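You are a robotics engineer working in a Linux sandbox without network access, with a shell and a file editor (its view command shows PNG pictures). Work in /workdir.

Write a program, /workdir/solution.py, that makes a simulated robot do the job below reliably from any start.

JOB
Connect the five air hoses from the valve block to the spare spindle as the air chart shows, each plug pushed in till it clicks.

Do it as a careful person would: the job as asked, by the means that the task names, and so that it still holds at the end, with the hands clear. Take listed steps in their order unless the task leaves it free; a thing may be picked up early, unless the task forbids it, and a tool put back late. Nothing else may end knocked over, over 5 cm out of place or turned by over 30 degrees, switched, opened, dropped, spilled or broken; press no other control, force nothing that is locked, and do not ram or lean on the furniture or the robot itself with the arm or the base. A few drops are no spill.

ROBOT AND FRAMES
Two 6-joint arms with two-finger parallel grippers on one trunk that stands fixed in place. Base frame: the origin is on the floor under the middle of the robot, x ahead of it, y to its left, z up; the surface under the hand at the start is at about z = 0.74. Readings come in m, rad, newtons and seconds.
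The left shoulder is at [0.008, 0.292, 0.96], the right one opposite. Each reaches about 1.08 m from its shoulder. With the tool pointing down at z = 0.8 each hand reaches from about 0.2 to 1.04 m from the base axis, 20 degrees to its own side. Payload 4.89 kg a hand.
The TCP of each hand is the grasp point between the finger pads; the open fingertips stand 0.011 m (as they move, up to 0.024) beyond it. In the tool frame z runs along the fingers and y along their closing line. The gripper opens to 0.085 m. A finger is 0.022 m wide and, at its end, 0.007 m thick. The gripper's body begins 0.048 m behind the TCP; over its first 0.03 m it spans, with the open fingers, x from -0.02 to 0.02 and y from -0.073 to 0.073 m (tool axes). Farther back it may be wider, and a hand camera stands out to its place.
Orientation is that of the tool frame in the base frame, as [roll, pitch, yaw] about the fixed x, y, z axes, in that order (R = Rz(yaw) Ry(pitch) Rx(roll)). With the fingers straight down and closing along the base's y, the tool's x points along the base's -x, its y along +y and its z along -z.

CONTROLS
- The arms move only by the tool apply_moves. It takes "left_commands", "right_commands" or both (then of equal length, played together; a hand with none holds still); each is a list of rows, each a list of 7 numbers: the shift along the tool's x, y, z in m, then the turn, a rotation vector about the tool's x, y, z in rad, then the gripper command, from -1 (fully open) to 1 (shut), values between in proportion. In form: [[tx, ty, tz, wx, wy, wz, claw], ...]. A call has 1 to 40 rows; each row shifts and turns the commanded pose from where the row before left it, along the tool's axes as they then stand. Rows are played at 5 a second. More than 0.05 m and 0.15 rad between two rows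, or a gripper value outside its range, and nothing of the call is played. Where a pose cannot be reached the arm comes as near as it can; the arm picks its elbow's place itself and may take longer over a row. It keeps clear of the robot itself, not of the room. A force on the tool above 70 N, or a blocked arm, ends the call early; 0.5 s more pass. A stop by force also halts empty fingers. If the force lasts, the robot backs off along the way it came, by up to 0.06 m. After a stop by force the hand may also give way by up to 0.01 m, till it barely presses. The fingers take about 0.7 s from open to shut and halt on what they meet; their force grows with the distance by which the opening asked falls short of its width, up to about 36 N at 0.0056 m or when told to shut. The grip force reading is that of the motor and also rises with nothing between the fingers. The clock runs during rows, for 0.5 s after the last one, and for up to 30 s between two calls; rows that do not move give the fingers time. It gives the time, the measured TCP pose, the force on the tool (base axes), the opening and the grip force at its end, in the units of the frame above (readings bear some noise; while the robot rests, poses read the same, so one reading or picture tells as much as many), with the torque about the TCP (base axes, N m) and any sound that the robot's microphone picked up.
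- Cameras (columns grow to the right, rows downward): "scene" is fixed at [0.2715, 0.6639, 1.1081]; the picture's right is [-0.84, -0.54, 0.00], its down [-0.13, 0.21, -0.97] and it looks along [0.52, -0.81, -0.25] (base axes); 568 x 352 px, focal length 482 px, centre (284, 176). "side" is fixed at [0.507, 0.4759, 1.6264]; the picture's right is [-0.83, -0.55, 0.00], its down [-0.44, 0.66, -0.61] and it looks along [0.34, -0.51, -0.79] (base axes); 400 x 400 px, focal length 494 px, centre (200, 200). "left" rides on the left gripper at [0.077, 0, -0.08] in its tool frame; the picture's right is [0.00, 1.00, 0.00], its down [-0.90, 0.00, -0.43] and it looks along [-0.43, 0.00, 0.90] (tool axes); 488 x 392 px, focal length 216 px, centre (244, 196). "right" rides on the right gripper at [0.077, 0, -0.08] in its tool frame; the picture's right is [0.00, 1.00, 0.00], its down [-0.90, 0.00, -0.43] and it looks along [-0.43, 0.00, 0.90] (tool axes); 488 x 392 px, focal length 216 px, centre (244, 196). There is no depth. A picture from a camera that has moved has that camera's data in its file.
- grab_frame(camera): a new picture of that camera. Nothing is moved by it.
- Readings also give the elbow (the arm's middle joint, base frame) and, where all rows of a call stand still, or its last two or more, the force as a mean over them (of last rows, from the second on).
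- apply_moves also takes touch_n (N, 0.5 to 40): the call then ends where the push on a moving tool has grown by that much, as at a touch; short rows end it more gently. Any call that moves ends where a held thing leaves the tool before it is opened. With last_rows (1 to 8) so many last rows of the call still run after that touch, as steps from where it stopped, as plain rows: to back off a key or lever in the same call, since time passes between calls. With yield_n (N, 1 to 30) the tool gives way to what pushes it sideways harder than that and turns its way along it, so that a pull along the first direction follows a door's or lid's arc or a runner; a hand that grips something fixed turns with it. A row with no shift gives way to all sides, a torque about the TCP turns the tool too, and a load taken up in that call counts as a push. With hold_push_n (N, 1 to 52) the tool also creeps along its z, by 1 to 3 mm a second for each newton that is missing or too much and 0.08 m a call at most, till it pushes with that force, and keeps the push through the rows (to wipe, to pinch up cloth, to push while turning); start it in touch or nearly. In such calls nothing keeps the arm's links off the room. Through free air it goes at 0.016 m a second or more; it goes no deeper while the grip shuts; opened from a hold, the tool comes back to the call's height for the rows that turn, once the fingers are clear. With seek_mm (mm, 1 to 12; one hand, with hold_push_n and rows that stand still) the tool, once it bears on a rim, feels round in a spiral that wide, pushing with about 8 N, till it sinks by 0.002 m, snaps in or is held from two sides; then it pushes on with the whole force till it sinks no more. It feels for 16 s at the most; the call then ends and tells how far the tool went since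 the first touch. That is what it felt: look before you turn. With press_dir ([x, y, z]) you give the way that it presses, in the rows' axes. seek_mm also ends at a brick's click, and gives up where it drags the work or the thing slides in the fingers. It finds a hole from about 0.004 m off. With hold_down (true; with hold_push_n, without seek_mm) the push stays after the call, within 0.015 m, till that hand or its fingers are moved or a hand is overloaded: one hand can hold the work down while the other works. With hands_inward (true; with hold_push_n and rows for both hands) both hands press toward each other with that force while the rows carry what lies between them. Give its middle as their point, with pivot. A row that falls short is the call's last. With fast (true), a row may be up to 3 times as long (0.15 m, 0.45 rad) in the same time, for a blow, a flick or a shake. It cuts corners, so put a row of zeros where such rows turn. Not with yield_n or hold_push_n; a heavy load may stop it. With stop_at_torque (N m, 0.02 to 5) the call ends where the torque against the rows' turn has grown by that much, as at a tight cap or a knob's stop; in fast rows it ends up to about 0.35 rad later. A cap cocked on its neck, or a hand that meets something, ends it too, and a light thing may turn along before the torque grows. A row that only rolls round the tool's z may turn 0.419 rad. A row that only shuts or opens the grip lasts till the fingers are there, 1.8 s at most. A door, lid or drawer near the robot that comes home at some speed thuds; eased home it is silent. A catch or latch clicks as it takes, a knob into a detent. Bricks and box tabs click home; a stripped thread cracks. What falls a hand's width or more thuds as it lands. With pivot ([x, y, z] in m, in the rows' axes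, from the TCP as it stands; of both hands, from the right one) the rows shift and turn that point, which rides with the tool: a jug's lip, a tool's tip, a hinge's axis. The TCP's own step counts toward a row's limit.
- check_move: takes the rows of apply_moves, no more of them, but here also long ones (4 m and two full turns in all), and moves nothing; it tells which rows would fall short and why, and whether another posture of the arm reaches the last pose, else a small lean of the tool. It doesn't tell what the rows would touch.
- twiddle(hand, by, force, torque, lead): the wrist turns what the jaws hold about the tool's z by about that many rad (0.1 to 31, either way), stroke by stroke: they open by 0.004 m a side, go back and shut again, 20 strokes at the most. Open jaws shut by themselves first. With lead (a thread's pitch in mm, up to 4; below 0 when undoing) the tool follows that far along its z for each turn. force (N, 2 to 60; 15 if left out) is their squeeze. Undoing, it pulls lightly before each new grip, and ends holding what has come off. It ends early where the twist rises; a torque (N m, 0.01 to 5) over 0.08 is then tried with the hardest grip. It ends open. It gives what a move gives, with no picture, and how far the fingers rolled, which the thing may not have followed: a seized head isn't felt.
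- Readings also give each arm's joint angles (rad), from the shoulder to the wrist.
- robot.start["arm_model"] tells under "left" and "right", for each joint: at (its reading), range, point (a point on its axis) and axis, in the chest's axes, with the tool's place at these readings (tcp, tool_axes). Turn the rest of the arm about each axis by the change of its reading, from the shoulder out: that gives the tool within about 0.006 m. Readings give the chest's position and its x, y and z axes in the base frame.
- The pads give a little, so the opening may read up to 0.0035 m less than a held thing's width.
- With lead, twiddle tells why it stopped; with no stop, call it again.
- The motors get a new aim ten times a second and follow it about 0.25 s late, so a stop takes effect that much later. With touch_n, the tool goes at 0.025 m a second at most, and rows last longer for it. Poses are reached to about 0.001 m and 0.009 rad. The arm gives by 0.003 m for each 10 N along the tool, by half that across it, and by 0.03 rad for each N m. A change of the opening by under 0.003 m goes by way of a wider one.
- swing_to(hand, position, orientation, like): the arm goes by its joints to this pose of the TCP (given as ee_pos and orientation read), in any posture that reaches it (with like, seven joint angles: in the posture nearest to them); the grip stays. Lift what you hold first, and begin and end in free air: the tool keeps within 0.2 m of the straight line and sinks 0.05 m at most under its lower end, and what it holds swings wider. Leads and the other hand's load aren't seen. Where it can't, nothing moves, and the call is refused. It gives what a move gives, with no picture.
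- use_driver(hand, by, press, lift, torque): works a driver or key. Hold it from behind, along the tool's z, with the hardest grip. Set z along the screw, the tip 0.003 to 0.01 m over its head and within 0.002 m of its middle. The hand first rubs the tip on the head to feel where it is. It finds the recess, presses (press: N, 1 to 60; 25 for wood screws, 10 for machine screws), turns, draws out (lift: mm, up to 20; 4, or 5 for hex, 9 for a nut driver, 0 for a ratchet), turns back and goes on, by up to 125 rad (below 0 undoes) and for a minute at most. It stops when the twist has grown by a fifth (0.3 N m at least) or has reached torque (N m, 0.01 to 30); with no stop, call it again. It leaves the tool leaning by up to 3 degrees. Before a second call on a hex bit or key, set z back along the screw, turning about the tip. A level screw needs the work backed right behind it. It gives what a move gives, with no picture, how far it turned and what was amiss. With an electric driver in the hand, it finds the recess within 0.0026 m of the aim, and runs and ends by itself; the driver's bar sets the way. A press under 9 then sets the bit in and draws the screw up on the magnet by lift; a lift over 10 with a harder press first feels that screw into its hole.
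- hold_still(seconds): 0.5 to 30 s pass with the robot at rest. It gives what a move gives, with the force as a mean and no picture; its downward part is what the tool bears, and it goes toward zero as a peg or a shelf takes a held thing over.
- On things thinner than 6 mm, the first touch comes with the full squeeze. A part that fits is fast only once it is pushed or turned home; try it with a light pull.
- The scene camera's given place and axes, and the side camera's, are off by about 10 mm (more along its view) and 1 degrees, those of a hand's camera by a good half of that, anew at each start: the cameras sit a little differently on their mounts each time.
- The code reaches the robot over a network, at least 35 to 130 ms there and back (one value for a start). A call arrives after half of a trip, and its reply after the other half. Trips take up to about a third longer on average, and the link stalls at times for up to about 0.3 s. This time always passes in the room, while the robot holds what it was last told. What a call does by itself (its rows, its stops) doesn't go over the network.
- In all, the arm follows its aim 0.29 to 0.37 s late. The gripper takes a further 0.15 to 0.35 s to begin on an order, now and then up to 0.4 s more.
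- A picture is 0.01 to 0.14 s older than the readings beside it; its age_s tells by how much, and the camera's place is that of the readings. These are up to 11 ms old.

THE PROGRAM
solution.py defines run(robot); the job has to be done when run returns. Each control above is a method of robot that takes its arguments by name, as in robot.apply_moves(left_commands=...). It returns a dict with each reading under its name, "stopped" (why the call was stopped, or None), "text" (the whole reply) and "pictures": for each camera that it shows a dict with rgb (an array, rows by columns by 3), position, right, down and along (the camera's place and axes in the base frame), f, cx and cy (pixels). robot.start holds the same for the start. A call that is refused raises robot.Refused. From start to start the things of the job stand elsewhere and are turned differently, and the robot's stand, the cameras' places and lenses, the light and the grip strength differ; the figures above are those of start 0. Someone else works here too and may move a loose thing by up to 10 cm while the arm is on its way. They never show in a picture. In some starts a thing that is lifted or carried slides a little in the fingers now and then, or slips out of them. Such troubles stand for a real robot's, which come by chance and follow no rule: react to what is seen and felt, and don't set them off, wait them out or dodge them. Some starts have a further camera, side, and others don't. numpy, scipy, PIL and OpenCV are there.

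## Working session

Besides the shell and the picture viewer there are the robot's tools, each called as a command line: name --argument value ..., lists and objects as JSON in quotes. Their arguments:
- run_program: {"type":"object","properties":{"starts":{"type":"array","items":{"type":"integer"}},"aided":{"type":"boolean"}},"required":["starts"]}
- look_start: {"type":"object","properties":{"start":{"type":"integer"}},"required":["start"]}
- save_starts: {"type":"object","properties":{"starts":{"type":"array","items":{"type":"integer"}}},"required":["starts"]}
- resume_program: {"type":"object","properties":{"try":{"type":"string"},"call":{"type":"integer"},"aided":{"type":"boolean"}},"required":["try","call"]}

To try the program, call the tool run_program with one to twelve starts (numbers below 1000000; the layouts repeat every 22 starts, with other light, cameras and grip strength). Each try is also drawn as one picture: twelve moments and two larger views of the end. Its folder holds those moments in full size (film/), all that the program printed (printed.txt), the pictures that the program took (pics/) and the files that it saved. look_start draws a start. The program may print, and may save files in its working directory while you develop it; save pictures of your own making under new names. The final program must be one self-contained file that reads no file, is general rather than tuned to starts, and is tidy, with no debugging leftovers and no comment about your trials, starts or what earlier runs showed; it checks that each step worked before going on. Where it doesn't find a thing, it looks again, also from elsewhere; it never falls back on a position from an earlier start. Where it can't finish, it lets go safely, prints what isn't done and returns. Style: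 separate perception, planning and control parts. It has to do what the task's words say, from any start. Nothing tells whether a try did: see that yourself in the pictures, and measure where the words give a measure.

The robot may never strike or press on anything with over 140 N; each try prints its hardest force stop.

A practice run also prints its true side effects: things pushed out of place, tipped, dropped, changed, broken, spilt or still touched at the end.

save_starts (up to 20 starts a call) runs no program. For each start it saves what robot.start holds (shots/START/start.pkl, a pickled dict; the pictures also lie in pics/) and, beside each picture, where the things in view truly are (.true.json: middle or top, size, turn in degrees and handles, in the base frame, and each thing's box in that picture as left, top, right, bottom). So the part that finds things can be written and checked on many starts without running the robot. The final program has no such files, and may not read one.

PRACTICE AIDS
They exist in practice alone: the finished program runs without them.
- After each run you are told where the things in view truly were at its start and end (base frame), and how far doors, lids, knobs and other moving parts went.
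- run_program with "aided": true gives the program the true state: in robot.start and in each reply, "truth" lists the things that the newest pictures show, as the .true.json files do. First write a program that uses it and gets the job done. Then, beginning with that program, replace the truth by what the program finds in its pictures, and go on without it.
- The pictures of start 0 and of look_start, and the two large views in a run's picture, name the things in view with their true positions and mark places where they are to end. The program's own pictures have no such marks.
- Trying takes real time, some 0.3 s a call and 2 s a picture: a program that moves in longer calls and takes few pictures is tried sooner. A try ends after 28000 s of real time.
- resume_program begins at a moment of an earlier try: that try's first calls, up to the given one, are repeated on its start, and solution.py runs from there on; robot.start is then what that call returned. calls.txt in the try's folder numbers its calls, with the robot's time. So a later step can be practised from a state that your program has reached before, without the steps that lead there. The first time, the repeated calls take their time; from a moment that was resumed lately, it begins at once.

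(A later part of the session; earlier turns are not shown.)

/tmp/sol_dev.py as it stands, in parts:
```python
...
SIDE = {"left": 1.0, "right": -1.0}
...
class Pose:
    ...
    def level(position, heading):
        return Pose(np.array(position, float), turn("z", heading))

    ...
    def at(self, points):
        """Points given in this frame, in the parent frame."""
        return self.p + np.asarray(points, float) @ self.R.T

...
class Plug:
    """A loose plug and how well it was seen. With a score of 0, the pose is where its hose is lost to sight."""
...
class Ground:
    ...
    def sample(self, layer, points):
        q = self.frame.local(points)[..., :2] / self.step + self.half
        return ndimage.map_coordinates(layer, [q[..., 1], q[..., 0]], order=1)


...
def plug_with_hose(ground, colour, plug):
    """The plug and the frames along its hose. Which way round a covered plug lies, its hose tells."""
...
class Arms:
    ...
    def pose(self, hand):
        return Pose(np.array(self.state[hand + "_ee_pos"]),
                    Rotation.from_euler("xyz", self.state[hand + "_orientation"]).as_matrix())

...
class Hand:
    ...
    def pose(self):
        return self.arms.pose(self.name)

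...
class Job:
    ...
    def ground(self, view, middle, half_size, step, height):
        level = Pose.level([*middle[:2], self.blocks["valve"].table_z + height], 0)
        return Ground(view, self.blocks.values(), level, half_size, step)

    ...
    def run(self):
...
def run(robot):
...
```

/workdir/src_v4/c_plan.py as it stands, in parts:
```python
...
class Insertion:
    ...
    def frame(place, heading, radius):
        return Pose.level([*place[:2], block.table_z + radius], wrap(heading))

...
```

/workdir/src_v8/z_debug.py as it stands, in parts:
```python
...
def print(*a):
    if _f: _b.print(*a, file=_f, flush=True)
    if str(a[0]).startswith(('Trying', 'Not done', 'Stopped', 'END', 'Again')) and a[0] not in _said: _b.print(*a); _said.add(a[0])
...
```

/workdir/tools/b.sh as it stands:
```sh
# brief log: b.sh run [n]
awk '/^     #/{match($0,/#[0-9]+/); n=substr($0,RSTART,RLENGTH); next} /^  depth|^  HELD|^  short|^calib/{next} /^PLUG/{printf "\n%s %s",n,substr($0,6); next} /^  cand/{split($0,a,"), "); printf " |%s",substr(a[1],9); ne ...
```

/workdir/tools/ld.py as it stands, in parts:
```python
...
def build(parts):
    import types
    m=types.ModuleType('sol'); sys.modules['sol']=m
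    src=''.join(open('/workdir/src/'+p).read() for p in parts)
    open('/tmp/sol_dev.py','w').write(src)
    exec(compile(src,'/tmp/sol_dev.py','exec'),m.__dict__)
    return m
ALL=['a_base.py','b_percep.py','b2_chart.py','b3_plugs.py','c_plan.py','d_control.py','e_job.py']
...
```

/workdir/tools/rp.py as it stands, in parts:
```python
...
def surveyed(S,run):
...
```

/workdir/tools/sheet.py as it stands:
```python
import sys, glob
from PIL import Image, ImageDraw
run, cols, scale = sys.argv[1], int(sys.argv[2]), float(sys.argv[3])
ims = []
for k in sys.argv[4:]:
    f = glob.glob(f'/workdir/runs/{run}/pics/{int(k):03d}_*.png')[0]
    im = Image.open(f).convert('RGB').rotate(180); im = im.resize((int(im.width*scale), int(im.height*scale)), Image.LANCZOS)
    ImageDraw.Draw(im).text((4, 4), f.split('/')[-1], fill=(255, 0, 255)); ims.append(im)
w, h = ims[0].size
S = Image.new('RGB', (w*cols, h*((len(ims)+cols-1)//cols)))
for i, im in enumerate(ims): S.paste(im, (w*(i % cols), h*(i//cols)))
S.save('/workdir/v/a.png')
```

```bash
cd /workdir; ls runs/023_start106/pics | wc -l; grep -n "grab_frame" runs/023_start106/debug.txt | head -70 | awk '{print NR, $2}' | tr '\n' ';'; ls runs/023_start106/pics | head -70 | tr '\n' ' '; sed -n '/^PLUG spindle green 0/,/^PLUG spindle orange 0/p' runs/023_start106/debug.txt | cut -c1-220
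```

```text
264
1 #2;2 #3;3 #5;4 #6;5 #8;6 #9;7 #11;8 #12;9 #14;10 #15;11 #17;12 #18;13 #21;14 #23;15 #25;16 #27;17 #38;18 #40;19 #47;20 #53;21 #55;22 #57;23 #64;24 #70;25 #73;26 #75;27 #86;28 #88;29 #95;30 #101;31 #103;32 #105;33 #112;34 #118;35 #120;36 #122;37 #129;38 #135;39 #138;40 #140;41 #147;42 #154;43 #156;44 #158;45 #165;46 #172;47 #174;48 #176;49 #178;50 #180;51 #187;52 #194;53 #196;54 #198;55 #211;56 #213;57 #220;58 #227;59 #229;60 #231;61 #238;62 #245;63 #247;64 #249;65 #255;66 #257;67 #267;68 #269;69 #276;70 #283;000_left.json 000_left.png 000_right.json 000_right.png 000_scene.json 000_scene.png 000_side.json 000_side.png 002_left.json 002_left.png 003_right.json 003_right.png 006_left.json 006_left.png 007_right.json 007_right.png 009_left.json 009_left.png 010_right.json 010_right.png 013_left.json 013_left.png 014_right.json 014_right.png 016_left.json 016_left.png 017_right.json 017_right.png 020_left.json 020_left.png 021_right.json 021_right.png 025_right.json 025_right.png 028_right.json 028_right.png 030_right.json 030_right.png 033_right.json 033_right.png 047_left.json 047_left.png 050_left.json 050_left.png 059_left.json 059_left.png 066_right.json 066_right.png 069_left.json 069_left.png 071_left.json 071_left.png 080_left.json 080_left.png 087_right.json 087_right.png 091_right.json 091_right.png 094_right.json 094_right.png 107_left.json 107_left.png 110_left.json 110_left.png 118_left.json 118_left.png 125_right.json 125_right.png 127_left.json 127_left.png PLUG spindle green 0
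     #173 t=344.9 r n=5 [0.7603, -0.3723, 0.9987] w 0.0855 F [1.0, -0.1, -0.1]  
     #174 grab_frame {'camera': 'right'}
  cand [(0.42, [0.788, -0.183], -0.79)]
     #175 t=348.0 r n=5 [0.7597, -0.2018, 0.9839] w 0.0855 F [0.8, -0.4, -0.2]  
     #176 grab_frame {'camera': 'right'}
  cand [(0.53, [0.875, 0.06], 1.54), (0.36, [0.701, 0.132], 2.58), (0.45, [0.879, 0.058], -0.05), (0.39, [0.838, 0.064], -0.09)]
     #177 t=351.7 r n=7 [0.6658, -0.4223, 0.9532] w 0.0855 F [0.5, 0.3, 0.2]  
     #178 grab_frame {'camera': 'right'}
  cand [(0.59, [0.789, -0.182], -0.93), (0.39, [0.741, -0.13], -0.44), (0.39, [0.71, -0.112], 2.51)]
     #179 t=356.5 r n=9 [0.7475, -0.1265, 0.8714] w 0.0855 F [-0.1, 0.1, 0.4]  
     #180 grab_frame {'camera': 'right'}
  close 0.68 [ 0.0103 -0.0022  0.    ] 0.49
  grasp r [ 0.788 -0.189] [ 0.14 -0.06 -0.99] h -0.44 r 0.008 o 22 cost 0.11 fit 0.15
     #181 t=359.4 r n=7 [0.7813, -0.1872, 0.8184] w 0.0225 F [-0.2, 0.0, 0.2]  
     #182 t=362.7 r n=12 [0.7892, -0.1895, 0.7655] w 0.0225 F [-0.7, -0.6, -0.2] {'touch_n': 4} ["stopped in row 12 (right hand): the force on the tool changed by as much as was asked; the commanded pose now lies on the 
  short 0.0001
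     #183 t=363.6 r n=1 [0.7884, -0.1897, 0.7653] w 0.0225 F [-0.1, 0.5, 0.5]  
     #184 t=365.1 r n=1 [0.7885, -0.1896, 0.7655] w 0.0158 F [0.1, 1.5, 0.5]  
     #185 t=366.7 r n=5 [0.789, -0.1895, 0.847] w 0.0158 F [10.9, 0.6, -16.4]  
     #186 t=369.4 r n=10 [0.8272, -0.2528, 0.8104] w 0.0158 F [-4.4, 5.4, 1.6]  
     #187 grab_frame {'camera': 'right'}
  HELD [-0.0031  0.      0.0185] None 0.15
Trying again: the green plug has slid in the fingers.
     #188 t=371.1 r n=4 [0.8082, -0.2523, 0.81] w 0.0153 F [0.9, 8.4, 1.0] {'touch_n': 12} 
  resting [ 0.76  -0.213] -0.44
     #189 t=374.4 r n=8 [0.7722, -0.2214, 0.8097] w 0.0155 F [0.4, -0.5, 0.4] {'touch_n': 12} ['heard: pop', "stopped in row 8 (right hand): the force on the tool changed by as much as was asked; the commanded pose now l
     #190 t=376.8 r n=8 [0.7723, -0.2207, 0.7675] w 0.0155 F [-0.2, -0.5, -0.7] {'touch_n': 4} 
     #191 t=378.1 r n=1 [0.7723, -0.2209, 0.7674] w 0.0257 F [-0.3, 0.2, -0.1]  
     #192 t=380.9 r n=11 [0.7251, -0.2197, 0.8992] w 0.0257 F [0.3, 1.0, 0.4]  
PLUG spindle green 1
     #193 t=382.8 r n=6 [0.7591, -0.3737, 1.0042] w 0.0855 F [0.2, -0.1, 0.4]  
     #194 grab_frame {'camera': 'right'}
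  cand [(0.59, [0.771, -0.214], -0.59), (0.59, [0.771, -0.213], -0.59)]
     #195 t=386.0 r n=5 [0.7617, -0.2022, 0.9804] w 0.0855 F [-0.5, -0.5, -0.2]  
     #196 grab_frame {'camera': 'right'}
  cand [(0.71, [0.771, -0.218], -0.56), (0.54, [0.875, 0.06], 1.57), (0.71, [0.772, -0.218], -0.56), (0.39, [0.785, 0.075], 2.81)]
     #197 t=390.2 r n=6 [0.7521, -0.2057, 0.8747] w 0.0855 F [0.3, -0.9, 0.1]  
     #198 grab_frame {'camera': 'right'}
  close 0.79 [ 0.0025 -0.0005  0.    ] 0.0
  grasp r [ 0.768 -0.216] [ 0.13 -0.08 -0.99] h -0.56 r 0.008 o 28 cost 0.08 fit 0.15
     #199 t=392.7 r n=5 [0.7621, -0.2111, 0.819] w 0.0283 F [-0.4, 0.6, -0.6]  
     #200 t=395.9 r n=12 [0.7687, -0.2161, 0.7649] w 0.0283 F [-0.7, 1.0, 1.4] {'touch_n': 4} ["stopped in row 12 (right hand): the force on the tool changed by as much as was asked; the commanded pose now lies on the ro
  short -0.0005
     #201 t=396.8 r n=1 [0.7677, -0.2169, 0.7662] w 0.0283 F [-0.1, 0.5, 0.4]  
     #202 t=402.5 r n=1 [0.7677, -0.2169, 0.7665] w 0.0178 F [-0.6, 1.1, 0.1]  
     #203 t=403.8 r n=1 [0.7677, -0.2166, 0.7654] w 0.028 F [0.3, 0.5, -0.6]  
     #204 t=404.8 r n=2 [0.7687, -0.2164, 0.7707] w 0.028 F [0.6, 0.7, 0.3]  
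     #205 t=410.5 r n=1 [0.7687, -0.2162, 0.7711] w 0.0186 F [-0.1, 0.8, -0.1]  
  resting [ 0.791 -0.272] -0.56
     #206 t=415.2 r n=11 [0.7897, -0.2725, 0.8058] w 0.0186 F [-1.6, 2.8, 0.4] {'touch_n': 12} 
     #207 t=417.5 r n=7 [0.7893, -0.2719, 0.7737] w 0.0186 F [0.5, 1.5, 2.2] {'touch_n': 4} ["stopped in row 7 (right hand): the force on the tool changed by as much as was asked; the commanded pose now lies on the row's
     #208 t=418.8 r n=1 [0.79, -0.2721, 0.7735] w 0.0285 F [-0.5, 0.0, 0.7]  
     #209 t=421.5 r n=10 [0.745, -0.2694, 0.901] w 0.0285 F [-0.7, 0.1, -0.1]  
PLUG spindle green 2
     #210 t=423.4 r n=6 [0.7586, -0.3737, 1.0009] w 0.0853 F [-0.3, -0.9, -0.2]  
     #211 grab_frame {'camera': 'right'}
  cand [(0.74, [0.786, -0.257], -0.89)]
     #212 t=427.2 r n=8 [0.7723, -0.2632, 0.8758] w 0.0853 F [0.0, -0.4, 0.4]  
     #213 grab_frame {'camera': 'right'}
  close 0.85 [ 0.006  -0.0025  0.    ] 0.03
  grasp r [ 0.785 -0.261] [ 0.  0. -1.] h -0.86 r 0.008 o 28 cost 0.06 fit 0
     #214 t=429.6 r n=5 [0.7845, -0.2618, 0.8184] w 0.0282 F [0.1, 0.6, 0.6]  
     #215 t=432.7 r n=12 [0.7852, -0.2607, 0.7694] w 0.0282 F [-1.0, -0.4, 2.5] {'touch_n': 4} ["stopped in row 12 (right hand): the force on the tool changed by as much as was asked; the commanded pose now lies on the r
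  short 0.0054
     #216 t=433.6 r n=1 [0.7852, -0.2607, 0.7698] w 0.0282 F [0.5, 0.9, 1.8]  
     #217 t=434.9 r n=1 [0.7852, -0.2606, 0.7707] w 0.0159 F [0.0, -0.1, 4.9]  
     #218 t=436.6 r n=5 [0.7867, -0.2613, 0.8584] w 0.0159 F [-0.2, 0.8, -0.6]  
     #219 t=439.8 r n=13 [0.8297, -0.2555, 0.8051] w 0.0159 F [-0.3, 0.6, 0.2]  
     #220 grab_frame {'camera': 'right'}
  HELD [-0.0039  0.      0.023 ] 0.4 0.0
     #221 t=441.1 r n=2 [0.8374, -0.2547, 0.8052] w 0.0159 F [0.7, -0.3, -0.4]  
     #222 t=443.2 r n=10 [0.8535, -0.2552, 0.8033] w 0.0159 F [3.0, 1.0, -2.5] {'touch_n': 6} ["stopped in row 8 (right hand): the force on the tool changed by as much as was asked; the commanded pose now lies on the row
  depth 0.0101 False [ 0.0101 -0.0001 -0.0017]
     #223 t=445.9 r n=9 [0.8614, -0.2548, 0.803] w 0.0159 F [-0.1, 0.6, -4.1] {'touch_n': 24} ['heard: snap', "stopped in row 9 (right hand): the force on the tool changed by as much as was asked; the commanded pose now 
  depth 0.0179 True [ 0.0179  0.0001 -0.0021]
  depth 0.0179 True [ 0.0179  0.0001 -0.0021]
  depth 0.0179 True [ 0.0179  0.0001 -0.0021]
     #224 t=447.2 r n=1 [0.8622, -0.2549, 0.805] w 0.0257 F [-0.2, -0.6, 0.1]  
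     #225 t=449.5 r n=8 [0.8213, -0.2554, 0.9006] w 0.0257 F [0.0, 0.0, 0.0]  
     #226 t=451.6 r n=7 [0.607, -0.427, 1.0504] w 0.0851 F [0.3, 0.2, -0.3]  
     #227 grab_frame {'camera': 'right'}
  edge {'r': [], 'o': [], 'y': [], 'g': [], 'b': []}
PLUG spindle orange 0
```

```bash
cd /workdir; cat tools/sh.py; cd tools; python3 sh.py 3 1.2 023_start106:23,25,135,138,154,156,158,165,174
```

```text
# usage: sh.py cols scale run:call ... ; shows logged pictures upright
from ld import *
cache={}
ims=[]
for a in sys.argv[3:]:
    r,n=a.split(':')
    if r not in cache: cache[r]=pickle.load(open(f'/workdir/runs/{r}/log.pkl','rb'))['calls']
    for k in n.split(','):
        name,kw,rep=cache[r][int(k)-1]
        im=np.ascontiguousarray(rep['pictures'][kw['camera']]['rgb'][::-1,::-1,:3])
        cv2.putText(im,f'{r} #{k}',(5,15),0,0.5,(255,255,0),1); ims.append(im)
save(ims,int(sys.argv[1]),scale=float(sys.argv[2]))
```

View /workdir/v/a.png

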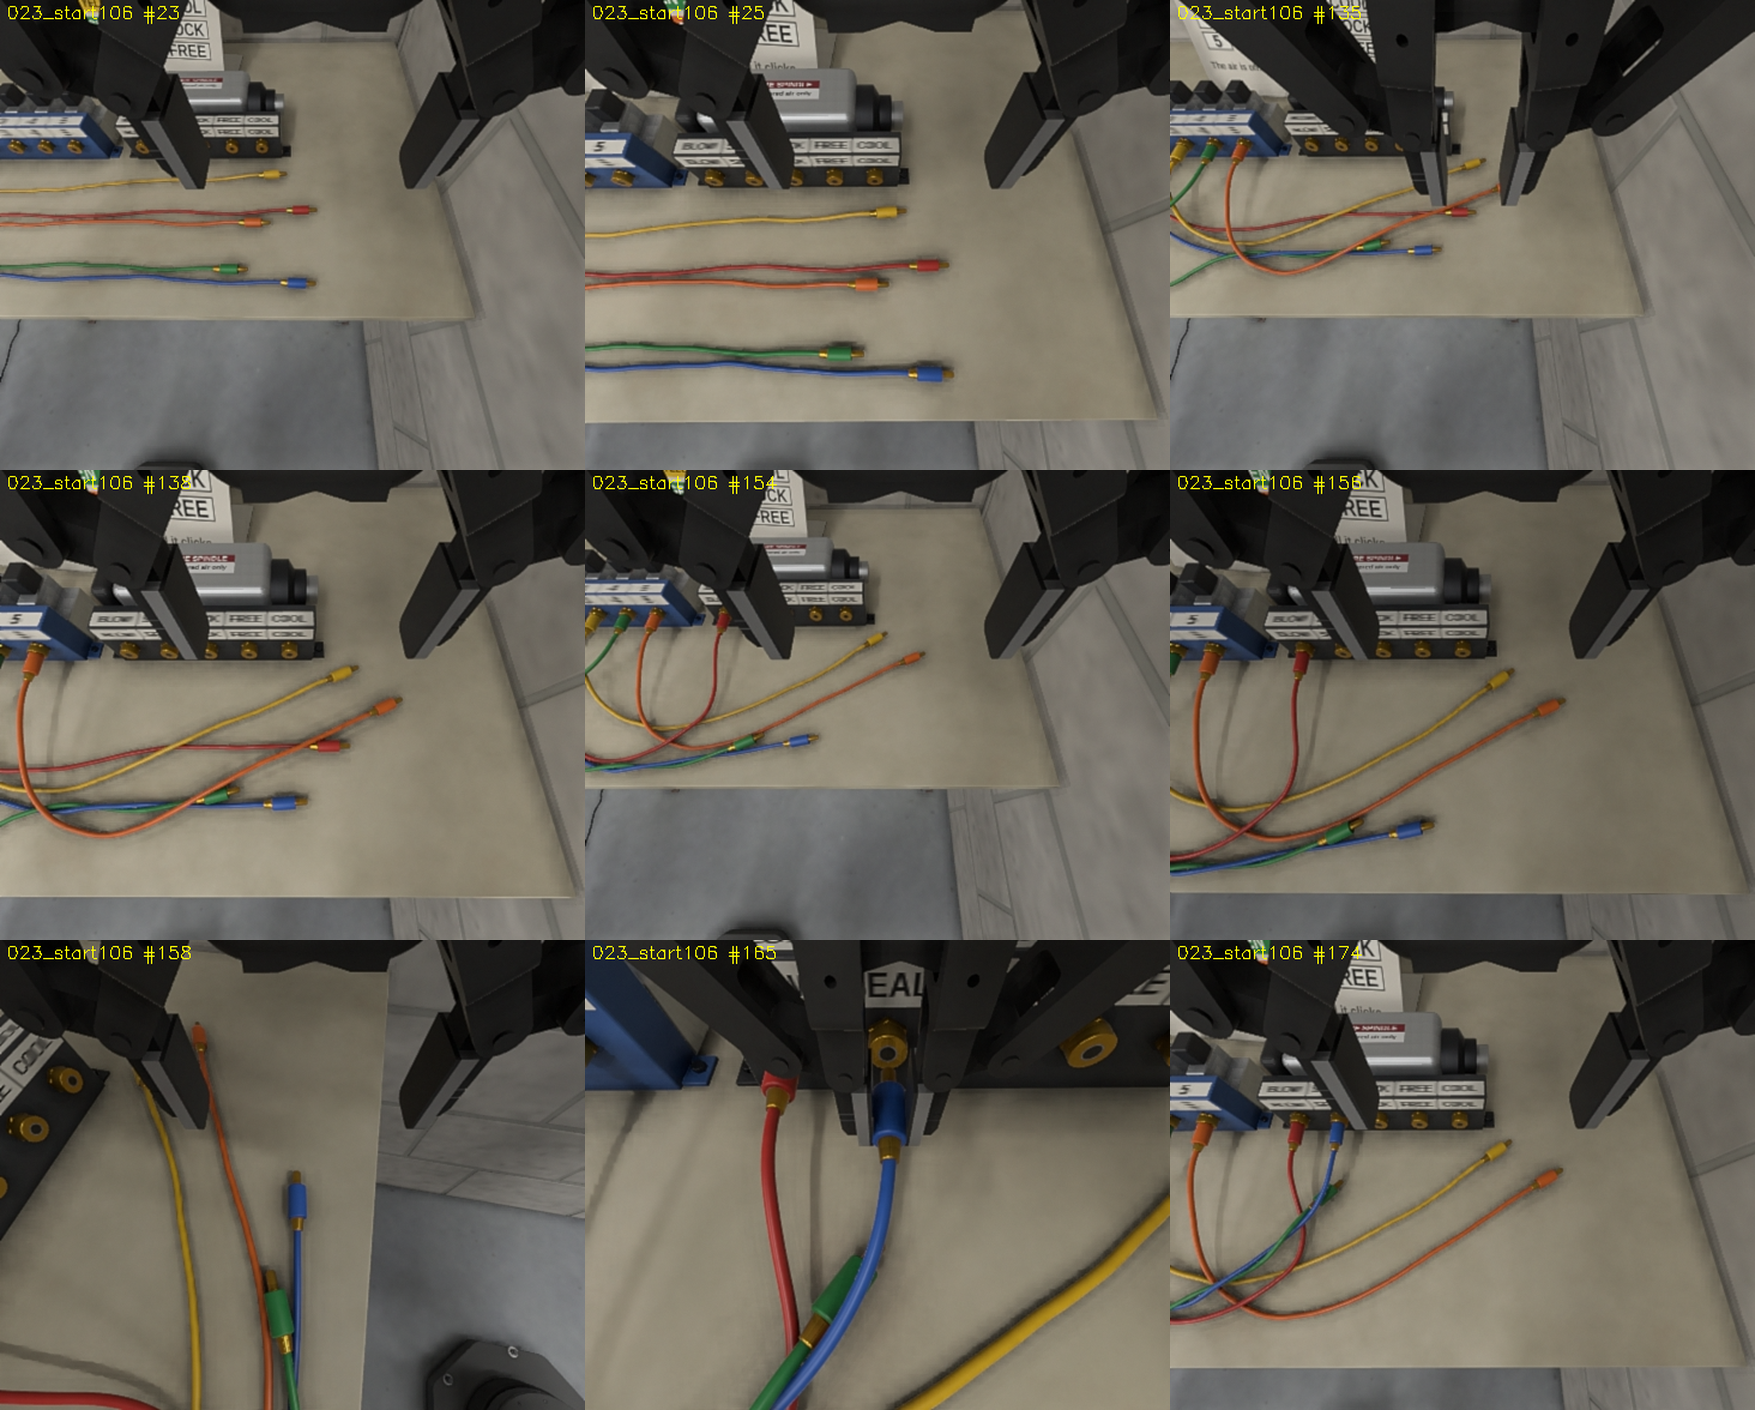

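```bash
cd /workdir; sed -n '/^PLUG spindle blue 0/,+14p' runs/023_start106/debug.txt | cut -c1-150 | tail -16; cat tools/rp.py; cat tools/ld.py; cat > tools/frc.py <<'E'
import glob,re,numpy as np
L=[];C=[]
for f in sorted(glob.glob('/workdir/runs/0[12][0-9]_*/debug.txt')):
    ls=open(f).read().split('\n')
    for i,l in enumerate(ls):
        if l.startswith('  HELD'):
            def F(s):
                m=re.search(r'F \[(.*?)\]',s); return np.array(eval(m.group(1))) if m else None
            a,b=F(ls[i-3]),F(ls[i-2])
            if a is None or b is None: continue
            L.append((np.linalg.norm(a),f.split('/')[3],ls[i-3].split()[0])); C.append((np.linalg.norm(b),f.split('/')[3],ls[i-2].split()[0]))
for X in (L,C):
    v=np.array([x[0] for x in X]); print(len(v),np.percentile(v,[50,90,99]).round(1)); print([(round(a,1),b,c) for a,b,c in sorted(X)[::-1][:14]])
E
python3 tools/frc.py
```

```text
     #300 t=585.1 r n=4 [0.8556, -0.2615, 0.9537] w 0.0849 F [0.2, 0.1, 0.4]  
PLUG spindle blue 0
     #407 t=766.0 l n=7 [0.6035, 0.2571, 1.0515] w 0.0847 F [-0.1, -0.9, 0.0]  
     #408 t=768.6 r n=9 [0.8585, -0.2618, 0.9566] w 0.0849 F [-0.1, 0.3, 0.9]  
     #409 grab_frame {'camera': 'right'}
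  gaps {'blue': np.float64(5.5)}
     #410 t=770.1 r n=3 [0.8572, -0.3232, 0.9536] w 0.0849 F [-0.5, -0.8, 0.0]  
     #411 grab_frame {'camera': 'right'}
  gaps {'blue': np.float64(5.5)}
     #412 t=772.0 r n=5 [0.8215, -0.2013, 0.8971] w 0.0279 F [-0.5, 0.0, 1.1]  
     #413 t=777.3 r n=23 [0.8539, -0.2006, 0.7992] w 0.0279 F [-0.4, -0.4, -0.1] {'touch_n': 4} 
     #414 t=778.8 r n=1 [0.8539, -0.2006, 0.7991] w 0.0 F [-0.6, -0.3, 0.6]  
     #415 t=780.1 r n=1 [0.8539, -0.2006, 0.7991] w 0.0101 F [0.1, -0.3, 0.0]  
     #416 t=782.6 r n=9 [0.8137, -0.2013, 0.901] w 0.0101 F [0.4, -0.1, -0.1]  
PLUG spindle blue 1
     #417 t=784.1 r n=4 [0.8579, -0.2618, 0.9531] w 0.085 F [-0.3, -1.0, -0.3]  
# offline reconstruction of the surveyed job from a run's log
from ld import *
class Stop(Exception): pass
class Fake:
    class Refused(Exception): pass
    def __init__(s,L): s.start=L['start']; s.calls=L['calls']; s.i=0
    def __getattr__(s,name):
        def call(**k):
            n,kk,rep=s.calls[s.i]; s.i+=1
            assert n==name,(n,name,s.i)
            return rep
        return call
def surveyed(S,run):
    import os
    S.DBG=[]; S.print=lambda *a:None
    L=pickle.load(open(f'/workdir/runs/{run}/log.pkl','rb'))
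    J=S.Job(Fake(L))
    cache=f'/workdir/runs/{run}/survey.pkl'
    if os.path.exists(cache):
        P=pickle.load(open(cache,'rb'))
        for h in S.SIDE: J.arms.cameras[h].error=P['err'][h]; J.arms.cameras[h].table_colour=P['tc'][h]
        J.blocks={k:S.Block(S.Pose(*P[k])) for k in ('valve','spindle')}; J.hands={'valve':'left','spindle':'right'}
    else:
        J.find_blocks(); J.measure_ports()
        pickle.dump({'err':{h:J.arms.cameras[h].error for h in S.SIDE},'tc':{h:J.arms.cameras[h].table_colour for h in S.SIDE},**{k:(b.frame.p,b.frame.R) for k,b in J.blocks.items()}},open(cache,'wb'))
    J.planner=S.Planner(L['start'],J.blocks.values())
    J.chart={'valve': {'blue': 0, 'red': 1, 'yellow': 2, 'green': 3, 'orange': 4}, 'spindle': {'blue': 1, 'red': 0, 'yellow': 4, 'green': 2, 'orange': 3}}
    V={}
    for i,(n,k,rep) in enumerate(L['calls'],1):
        if n=='grab_frame':
            h=k['camera']; V[i]=S.View(rep['pictures'][h]['rgb'],J.arms.pose(h),J.arms.cameras[h]); V[i].hand=h
        elif 'left_ee_pos' in rep: J.arms.state=rep
    del S.print
    return J,V,L
np.set_printoptions(precision=3,suppress=True,linewidth=200)
import sys; sys.path.insert(0,'/workdir')
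import pickle,time,numpy as np,cv2
from PIL import Image
import importlib.util
def build(parts):
    import types
    m=types.ModuleType('sol'); sys.modules['sol']=m
    src=''.join(open('/workdir/src/'+p).read() for p in parts)
    open('/tmp/sol_dev.py','w').write(src)
    exec(compile(src,'/tmp/sol_dev.py','exec'),m.__dict__)
    return m
ALL=['a_base.py','b_percep.py','b2_chart.py','b3_plugs.py','c_plan.py','d_control.py','e_job.py']
def views_of(S,path):
    L=pickle.load(open(path+'/log.pkl','rb'))
    class R: start=L['start']
    a=S.Arms(R); V={}; T={}
    for i,(n,k,rep) in enumerate(L['calls'],1):
        if n=='grab_frame':
            h=k['camera']; V[i]=S.View(rep['pictures'][h]['rgb'],a.pose(h),a.cameras[h]); V[i].hand=h; T[i]=rep.get('truth')
        elif 'left_ee_pos' in rep: a.state=rep
    return a,V,T,L
def save(ims,cols,out='/workdir/v/a.png',scale=1.0):
    ims=[Image.fromarray(np.clip(i,0,255).astype(np.uint8)).convert('RGB') for i in ims]
    ims=[i.resize((int(i.width*scale),int(i.height*scale)),Image.LANCZOS) for i in ims]
    w=max(i.width for i in ims);h=max(i.height for i in ims)
    rows=(len(ims)+cols-1)//cols
    M=Image.new('RGB',(w*cols,h*rows))
    for k,i in enumerate(ims): M.paste(i,((k%cols)*w,(k//cols)*h))
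    M.save(out)
def survey(S,s):
    P=pickle.load(open('/workdir/tools/prep.pkl','rb'))[s]
    a,V,T,L=views_of(S,f'/workdir/runs/008_start{s}')
    for h in a.cameras: a.cameras[h].error=P['err'][h]; a.cameras[h].table_colour=P['tc'][h]
    B={k:S.Block(S.Pose(*P[k])) for k in ('valve','spindle')}
    return a,V,T,B
SV=(0,1,2,4,5,6,7,8,9,10,11)
668 [0.9 1.5 2.2]
[(np.float64(19.7), '023_start106', '#185'), (np.float64(2.6), '017_start62', '#58'), (np.float64(2.4), '015_start2', '#245'), (np.float64(2.3), '021_start121', '#94'), (np.float64(2.3), '016_start50', '#227'), (np.float64(2.2), '015_start16', '#289'), (np.float64(2.2), '018_start78', '#110'), (np.float64(2.1), '016_start50', '#161'), (np.float64(2.1), '015_start2', '#173'), (np.float64(2.1), '018_start67', '#202'), (np.float64(2.1), '014_start3', '#172'), (np.float64(2.0), '018_start86', '#138'), (np.float64(1.9), '020_start55', '#148'), (np.float64(1.9), '016_start62', '#157')]
668 [0.8 1.3 1.9]
[(np.float64(7.1), '023_start106', '#186'), (np.float64(2.5), '018_start78', '#230'), (np.float64(2.3), '021_start116', '#150'), (np.float64(2.2), '021_start2002', '#63'), (np.float64(2.1), '011_start5', '#83'), (np.float64(1.9), '020_start50', '#108'), (np.float64(1.9), '018_start70', '#96'), (np.float64(1.8), '016_start58', '#50'), (np.float64(1.8), '021_start123', '#131'), (np.float64(1.8), '018_start68', '#92'), (np.float64(1.8), '020_start50', '#178'), (np.float64(1.8), '018_start70', '#33'), (np.float64(1.8), '011_start5', '#149'), (np.float64(1.8), '023_start128', '#168')]
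```

```bash
cd /workdir; ls runs/022_start3318/pics | grep png | tr '\n' ' ' | cut -c1-1500; echo; cat runs/022_start3318/printed.txt | uniq -c | head -20; cat tools/q4.py
```

```text
000_left.png 000_right.png 000_scene.png 000_side.png 002_left.png 003_right.png 006_left.png 007_right.png 009_left.png 010_right.png 012_left.png 014_right.png 016_left.png 017_right.png 019_left.png 020_right.png 024_right.png 027_right.png 029_right.png 032_right.png 046_left.png 049_left.png 058_left.png 065_right.png 068_left.png 070_left.png 079_left.png 086_right.png 090_right.png 092_right.png 106_left.png 108_left.png 117_left.png 124_right.png 126_left.png 128_left.png 136_left.png 143_right.png 145_left.png 148_left.png 156_left.png 162_right.png 166_right.png 168_right.png 176_right.png 183_right.png 185_right.png 188_right.png 195_right.png 203_right.png 205_right.png 207_right.png 209_right.png 212_right.png 218_right.png 220_right.png 222_right.png 225_right.png 231_right.png 233_right.png 235_right.png 243_right.png 251_right.png 253_right.png 255_right.png 257_right.png 264_right.png 266_right.png 268_right.png 276_right.png 279_right.png 289_right.png 292_right.png 299_right.png 307_right.png 309_right.png 311_right.png 313_right.png 315_right.png 317_right.png 319_right.png 321_right.png 323_right.png 325_right.png 328_right.png 330_right.png 332_right.png 334_right.png 336_right.png 338_right.png 344_right.png 347_right.png 349_right.png 351_right.png 353_right.png 355_right.png 357_right.png 359_right.png 361_right.png 363_right.png 365_right.png 367_right.png 370_right.png 372_right.png 374_right.png 377_left.png 378_right.png 381_right.png 383_right.pn

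      3 Trying again: the fingers came down on something.
      1 Trying again: the fingers shut on nothing.
      4 Trying again: the green hose can't be gripped as it lies.
      1 Trying again: the fingers came down on something.
      3 Trying again: the green hose can't be gripped as it lies.
      1 Trying again: the green hose does not lie as it seemed to.
      1 Trying again: the green hose can't be gripped as it lies.
      1 Trying again: the green hose does not lie as it seemed to.
     15 Trying again: the green hose can't be gripped as it lies.
      1 Trying again: the green hose does not lie as it seemed to.
      6 Trying again: the green hose can't be gripped as it lies.
      1 Not done: the green hose is not connected to the spindle.
from rp import *
S=build(ALL)
for run,ks,kc,c,taken in (('016_start62',(186,188,190),192,'green',(0,1)),('016_start52',(160,),162,'red',()),('016_start65',(190,192,194),196,'blue',(0,))):
    J,V,L=surveyed(S,run); b=J.blocks['spindle']
    J.planner.taken_ports=[b.port(i) for i in taken]+[J.blocks['valve'].port(i) for i in range(5)]
    ins=J.planner.insertions('right',J.port('spindle',c))
    for k in ks:
        v=V[k]; g=J.ground(v,b.frame.at([-0.15,-0.11,-0.042]),(0.27,0.38),0.002,0.008)
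        if not g.plugs[c]: continue
        pl=S.refine_plug(v,J.blocks.values(),c,g.plugs[c][0],0.004)
        pl,hose=S.plug_with_hose(g,c,pl)
        G=J.planner.best_grasp('right',g,S.holds_on(pl,hose,b),ins,0.005)
        print(run,k,round(pl.score,2),pl.pose.p,round(pl.pose.heading,2),len(hose),G and (G.hold.frame.p,G.hold.radius,G.opening,round(G.cost,2)))
    p2=S.plug_again(V[kc],J.blocks.values(),c,pl)
    if p2:
        g2=J.ground(V[kc],pl.pose.p,(0.09,0.09),0.001,0.008)
        G=J.planner.best_grasp('right',g2,S.holds_on(p2,[],b),ins,0.003)
        print('  ->',G and (G.hold.frame.p,G.hold.radius,G.opening,round(G.cost,2)))
```

```bash
cd /workdir; python3 tools/sheet.py 022_start3318 3 1.2 185 188 195 205 212 225 313 315 317
```

```text
(no output)
```

View /workdir/v/a.png

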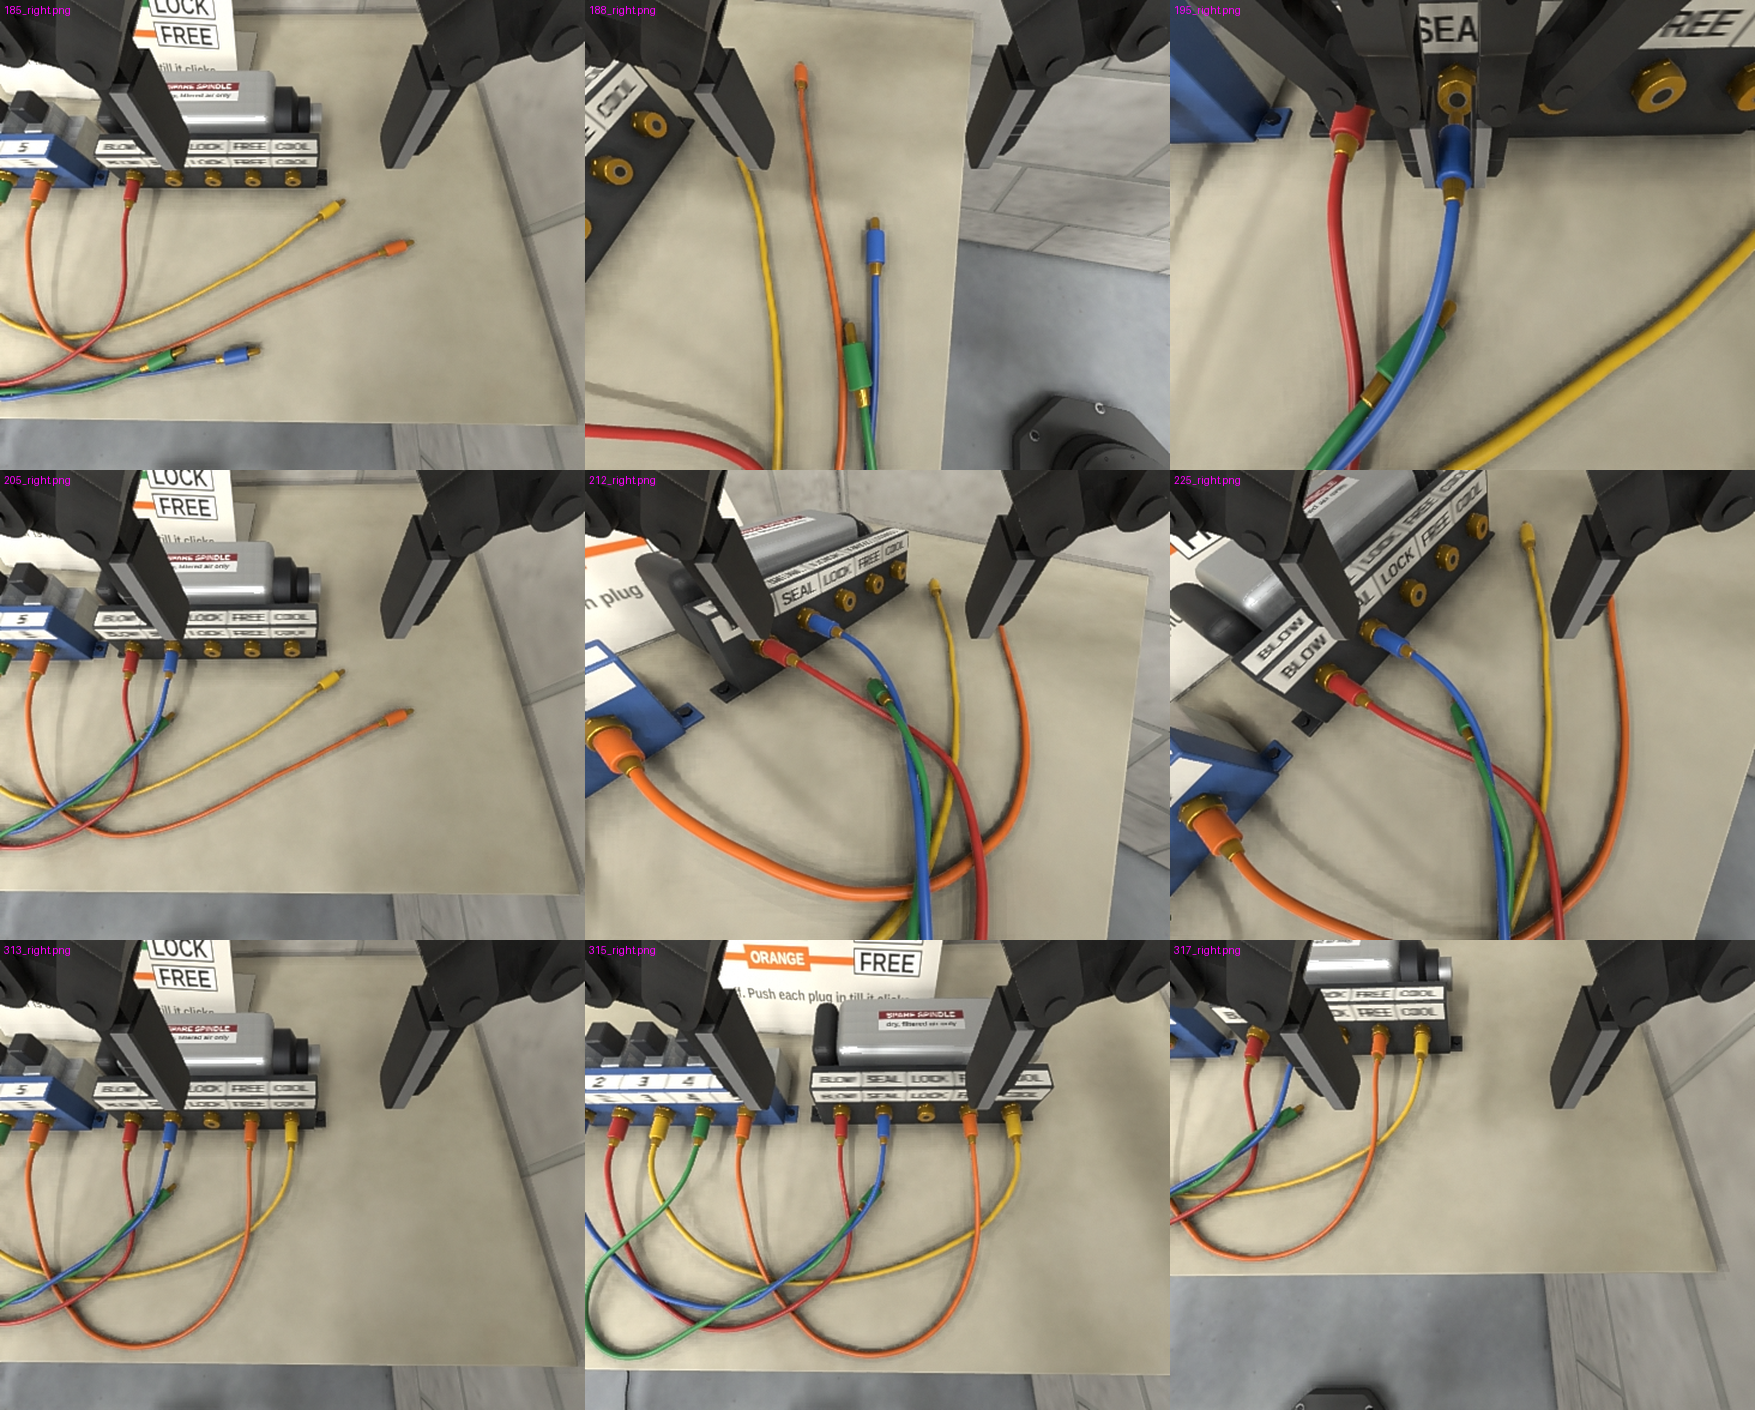

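```bash
cd /workdir/tools; cat > rider.py <<'E'
from rp import *
import glob,re
from multiprocessing import Pool
S=build(ALL)
def one(run):
    out=[]
    try: J,V,L=surveyed(S,run)
    except Exception as e: return [(run,'ERR',str(e)[:40])]
    ls=open(f'/workdir/runs/{run}/debug.txt').read().split('\n')
    done={'valve':set(),'spindle':set()}
    for i,l in enumerate(ls):
        m=re.match(r'PLUG (valve|spindle) (\w+) 0',l)
        if not m: continue
        name,c=m.groups()
        for j in range(i+1,i+8):
            if ls[j].startswith('  cand'): break
        else: continue
        k=int(re.search(r'#(\d+)',ls[j-1]).group(1)); b=J.blocks[name]; side=S.SIDE[J.hands[name]]
        g=J.ground(V[k],b.frame.at([-0.15,0.11*side,-0.042]),(0.27,0.38),0.002,0.008)
        mm=re.findall(r'\(([\d.]+), \[([-\d.]+), ([-\d.]+)\], ([-\d.]+)\)',ls[j])
        mid=np.mean([o.frame.p[1] for o in J.blocks.values()])
        mm=[[float(x) for x in q] for q in mm]; mm=[q for q in mm if q[0]>0.45 and side*(q[2]-mid)>0]
        done[name].add(c)
        if not mm: continue
        q=max(mm); pl=S.Plug(S.Pose.level([q[1],q[2],g.frame.p[2]],q[3]),q[0])
        pl,hose=S.plug_with_hose(g,c,pl)
        if not hose: continue
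        P=np.array([f.p for f in hose[:38]])
        for o,plugs in g.plugs.items():
            if o in done[name]: continue
            val=g.sample(g.layers[o],P)
            for p in plugs:
                if p.score<0.5 or side*(p.pose.p[1]-mid)<0: continue
                d=np.linalg.norm(P-p.pose.p,axis=1)
                sel=(d<0.13)
                if sel.any() and val[sel].max()>0.3:
                    n=np.nonzero(sel&(val>0.3))[0]
                    out.append((run,int(run.split('start')[1])%22,k,name,c,o,round(float(p.score),2),'val',round(float(val[sel].max()),2),'n',len(n),'d',round(float(d[n].min()),3),'along',round(n[0]*0.006,3),len(hose)))
    return out
runs=sorted(r.split('/')[3] for r in glob.glob('/workdir/runs/02[013]_*/log.pkl')+glob.glob('/workdir/runs/018_*/log.pkl')+glob.glob('/workdir/runs/017_*/log.pkl'))
print(len(runs))
with Pool(2) as p:
    for o in p.imap(one,runs):
        for x in o: print(*x,flush=True)
E
time OMP_NUM_THREADS=1 python3 rider.py; ls -d ../runs/01[5-9]* ../runs/02[01]* | sed 's/.*\///' | tr '\n' ' '
```

```text
39
017_start62 ERR 'left'
018_start74 8 192 spindle orange yellow 0.67 val 0.42 n 3 d 0.114 along 0.204 99
018_start78 12 138 spindle red orange 0.76 val 0.82 n 2 d 0.12 along 0.15 70
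018_start84 18 138 spindle red orange 0.75 val 1.0 n 2 d 0.068 along 0.018 66
018_start85 19 177 spindle orange yellow 0.75 val 0.48 n 5 d 0.009 along 0.066 99
020_start44 0 209 spindle red blue 0.68 val 1.0 n 1 d 0.102 along 0.03 42
020_start44 0 291 spindle orange yellow 0.77 val 0.99 n 7 d 0.033 along 0.054 84
020_start52 8 165 spindle red orange 0.51 val 1.0 n 5 d 0.016 along 0.03 67
020_start52 8 263 spindle orange yellow 0.79 val 0.95 n 4 d 0.092 along 0.192 99
021_start110 0 195 spindle orange yellow 0.77 val 0.49 n 3 d 0.01 along 0.102 25
021_start127 17 38 valve orange red 0.69 val 0.97 n 4 d 0.09 along 0.186 86
021_start2002 0 192 spindle orange yellow 0.79 val 0.7 n 2 d 0.012 along 0.108 22
023_start106 18 138 spindle red orange 0.71 val 1.0 n 2 d 0.123 along 0.0 66
023_start106 18 156 spindle blue green 0.64 val 0.93 n 2 d 0.045 along 0.096 42
023_start18 18 38 valve orange red 0.72 val 0.63 n 2 d 0.011 along 0.078 78
015_start16 015_start2 015_start20 015_start4 016_start44 016_start50 016_start52 016_start54 016_start55 016_start57 016_start58 016_start59 016_start60 016_start61 016_start62 016_start65 017_start62 018_start67 018_start68 018_start69 018_start70 018_start71 018_start73 018_start74 018_start75 018_start78 018_start84 018_start85 018_start86 019_start44 019_start50 019_start54 019_start57 020_start44 020_start50 020_start52 020_start54 020_start55 020_start57 020_start58 020_start59 021_start1001 021_start110 021_start116 021_start120 021_start121 021_start123 021_start124 021_start125 021_start126 021_start127 021_start131 021_start2002 
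real	4m35.493s
user	7m58.468s
sys	0m27.500s
```

```bash
cd /workdir; for r in 023_start3318 023_start18 023_start40 023_start128 023_start150 018_start84 ; do echo; echo $r; sh tools/b.sh $r | grep -E "secure|spindle (blue|green)" | cut -c1-200; done
```

```text
023_start3318
#23 secure blue |(0.83, [0.639, -0.427], -1.61 c0.85 ; grasp r [ 0.64 -0.423] [ 0. 0. -1.] h -1.61 r 0.008 o 28 cost 0.08 fit None ; resting [ 0.706 -0.432] -1.61
#70 secure green |(0.8, [0.641, -0.338], -1.83)] c0.83 ; grasp r [ 0.641 -0.336] [ 0. 0. -1.] h -1.83 r 0.008 o 28 cost 0.08 fit None ; resting [ 0.726 -0.322] -1.83
#154 spindle blue 0 |(0.73, [0.675, -0.322], -1.43 c0.79 ; grasp r [ 0.679 -0.352] [ 0. 0. -1.] h -1.43 r 0.0037 o 19 cost 0.12 fit None ; resting [ 0.749 -0.334] -1.43
#166 spindle blue 1 |(0.48, [0.735, -0.31], -1.15 |(0.51, [0.736, -0.313], -1.12 |(0.6, [0.735, -0.311], 1.99 c0.54 ; hidden 0.7319231 0.38501084 ; grasp r [ 0.733 -0.307] [ 0. 0. -1.] h -1.15 r 0.008
#182 spindle blue 2 |(0.79, [0.797, -0.215], -0.63 c0.84 ; grasp r [ 0.795 -0.215] [ 0. 0. -1.] h -0.59 r 0.008 o 28 cost 0.0 fit 0 ; edge {'r': [], 'o': [], 'y': [], 'g': [], 'b': []}
#200 spindle green 0 |(0.78, [0.748, -0.23], -1.24)] c0.83 ; grasp r [ 0.748 -0.231] [ 0. 0. -1.] h -1.2 r 0.008 o 28 cost 0.05 fit 0 ; edge {'r': [], 'o': [], 'y': [], 'g': [], 'b': []}

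023_start18
#23 secure blue |(0.83, [0.639, -0.426], -1.61 c0.86 ; grasp r [ 0.639 -0.423] [ 0. 0. -1.] h -1.61 r 0.008 o 28 cost 0.08 fit None ; resting [ 0.706 -0.432] -1.61
#72 secure green |(0.81, [0.641, -0.337], -1.87 c0.85 ; grasp r [ 0.642 -0.334] [ 0. 0. -1.] h -1.87 r 0.008 o 28 cost 0.08 fit None ; resting [ 0.717 -0.282] -1.87
#159 spindle blue 0 |(0.82, [0.724, -0.29], -1.05 c0.86 ; grasp r [ 0.722 -0.289] [ 0. 0. -1.] h -1.05 r 0.008 o 28 cost 0.0 fit 0 ; edge {'r': [], 'o': [], 'y': [], 'g': [], 'b': []}
#178 spindle green 0 |(0.79, [0.751, -0.234], -1.2)] c0.84 ; grasp r [ 0.751 -0.234] [ 0. 0. -1.] h -1.17 r 0.008 o 28 cost 0.05 fit 0 ;Trying again: the green plug has slid in the fingers. ; resting 
#194 spindle green 1 |(0.8, [0.718, -0.256], -1.38)] c0.86 ; grasp r [ 0.718 -0.255] [ 0. 0. -1.] h -1.38 r 0.008 o 28 cost 0.0 fit 0 ; edge {'r': [], 'o': [], 'y': [], 'g': [], 'b': []}

023_start40
#23 secure blue |(0.82, [0.64, -0.426], -1.61 c0.85 ; grasp r [ 0.64 -0.423] [ 0. 0. -1.] h -1.61 r 0.008 o 28 cost 0.08 fit None ; resting [ 0.706 -0.432] -1.61
#70 secure green |(0.8, [0.643, -0.338], -1.83 c0.84 ; grasp r [ 0.644 -0.336] [ 0. 0. -1.] h -1.83 r 0.008 o 28 cost 0.08 fit None ; resting [ 0.717 -0.302] -1.83
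#154 spindle blue 0 |(0.82, [0.727, -0.311], -1.15 c0.86 ; grasp r [ 0.727 -0.309] [ 0. 0. -1.] h -1.15 r 0.008 o 28 cost 0.0 fit 0 ; edge {'r': [], 'o': [], 'y': [], 'g': [], 'b': [(0.5, 0.127)]}
#172 spindle green 0 |(0.82, [0.757, -0.24], -1.15 c0.83 ; grasp r [ 0.757 -0.24 ] [ 0. 0. -1.] h -1.13 r 0.008 o 28 cost 0.16 fit 0 ;Trying again: the green plug has slid in the fingers. ; resting [ 
#188 spindle green 1 |(0.81, [0.73, -0.278], -1.41 c0.85 ; grasp r [ 0.729 -0.276] [ 0. 0. -1.] h -1.4 r 0.008 o 28 cost 0.0 fit 0 ; edge {'r': [], 'o': [], 'y': [], 'g': [], 'b': []}

023_start128
#23 secure blue |(0.82, [0.64, -0.426], -1.61 c0.84 ; grasp r [ 0.64 -0.423] [ 0. 0. -1.] h -1.61 r 0.008 o 28 cost 0.08 fit None ; resting [ 0.706 -0.433] -1.61
#140 spindle blue 0 |(0.7, [0.672, -0.332], -1.34 c0.76 ; grasp r [ 0.672 -0.331] [ 0. 0. -1.] h -1.34 r 0.008 o 28 cost 0.07 fit 0 ; edge {'r': [], 'o': [(0.5, 0.133)], 'y': [], 'g': [], 'b': []}
#158 spindle green 0 |(0.78, [0.747, -0.284], -1.31 c0.87 ; grasp r [ 0.746 -0.283] [ 0. 0. -1.] h -1.31 r 0.008 o 28 cost 0.07 fit 0 ; edge {'r': [], 'o': [(0.5, 0.125)], 'y': [], 'g': [], 'b': []}

023_start150
#23 secure blue |(0.84, [0.639, -0.426], -1.61 c0.85 ; grasp r [ 0.639 -0.423] [ 0. 0. -1.] h -1.61 r 0.008 o 28 cost 0.08 fit None ; resting [ 0.706 -0.432] -1.61
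#70 secure green |(0.81, [0.642, -0.337], -1.8 c0.84 ; grasp r [ 0.644 -0.334] [ 0. 0. -1.] h -1.8 r 0.008 o 28 cost 0.08 fit None ; resting [ 0.717 -0.282] -1.8
#154 spindle blue 0 |(0.81, [0.732, -0.317], -1.2 c0.84 ; grasp r [ 0.732 -0.315] [ 0. 0. -1.] h -1.2 r 0.008 o 28 cost 0.0 fit 0 ; edge {'r': [], 'o': [], 'y': [], 'g': [], 'b': []}
#172 spindle green 0 |(0.75, [0.754, -0.237], -1.2)] c0.84 ; grasp r [ 0.755 -0.236] [ 0. 0. -1.] h -1.2 r 0.008 o 28 cost 0.19 fit 0 ; edge {'r': [], 'o': [], 'y': [], 'g': [], 'b': []}

018_start84
#23 secure blue |(0.82, [0.639, -0.425], -1.61 c0.84 ; grasp r [ 0.64 -0.423] [ 0. 0. -1.] h -1.61 r 0.008 o 28 cost 0.08 fit None ; resting [ 0.705 -0.431] -1.61
#70 secure green |(0.75, [0.645, -0.337], -1.83 c0.81 ; grasp r [ 0.646 -0.336] [ 0. 0. -1.] h -1.83 r 0.008 o 28 cost 0.08 fit None ; resting [ 0.727 -0.321] -1.83
#154 spindle blue 0 |(0.81, [0.731, -0.303], -1.12 c0.85 ; grasp r [ 0.729 -0.301] [ 0. 0. -1.] h -1.12 r 0.008 o 28 cost 0.0 fit 0 ; edge {'r': [], 'o': [(0.47, 0.115)], 'y': [], 'g': [], 'b': []}
#172 spindle green 0 |(0.78, [0.756, -0.239], -1.15 c0.86 ; grasp r [ 0.754 -0.238] [ 0. 0. -1.] h -1.15 r 0.008 o 28 cost 0.17 fit 0 ;Trying again: the green plug has slid in the fingers. ; resting [
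#188 spindle green 1 |(0.79, [0.718, -0.264], -1.38)] c0.84 ; grasp r [ 0.717 -0.263] [ 0. 0. -1.] h -1.38 r 0.008 o 28 cost 0.0 fit 0 ; edge {'r': [], 'o': [], 'y': [], 'g': [], 'b': []}
```

```bash
cd /workdir/tools; python3 sh.py 4 0.95 023_start3318:156,168,184,202 023_start18:161,180 023_start40:156,174 023_start128:142,160 023_start150:156,174
```

```text
(no output)
```

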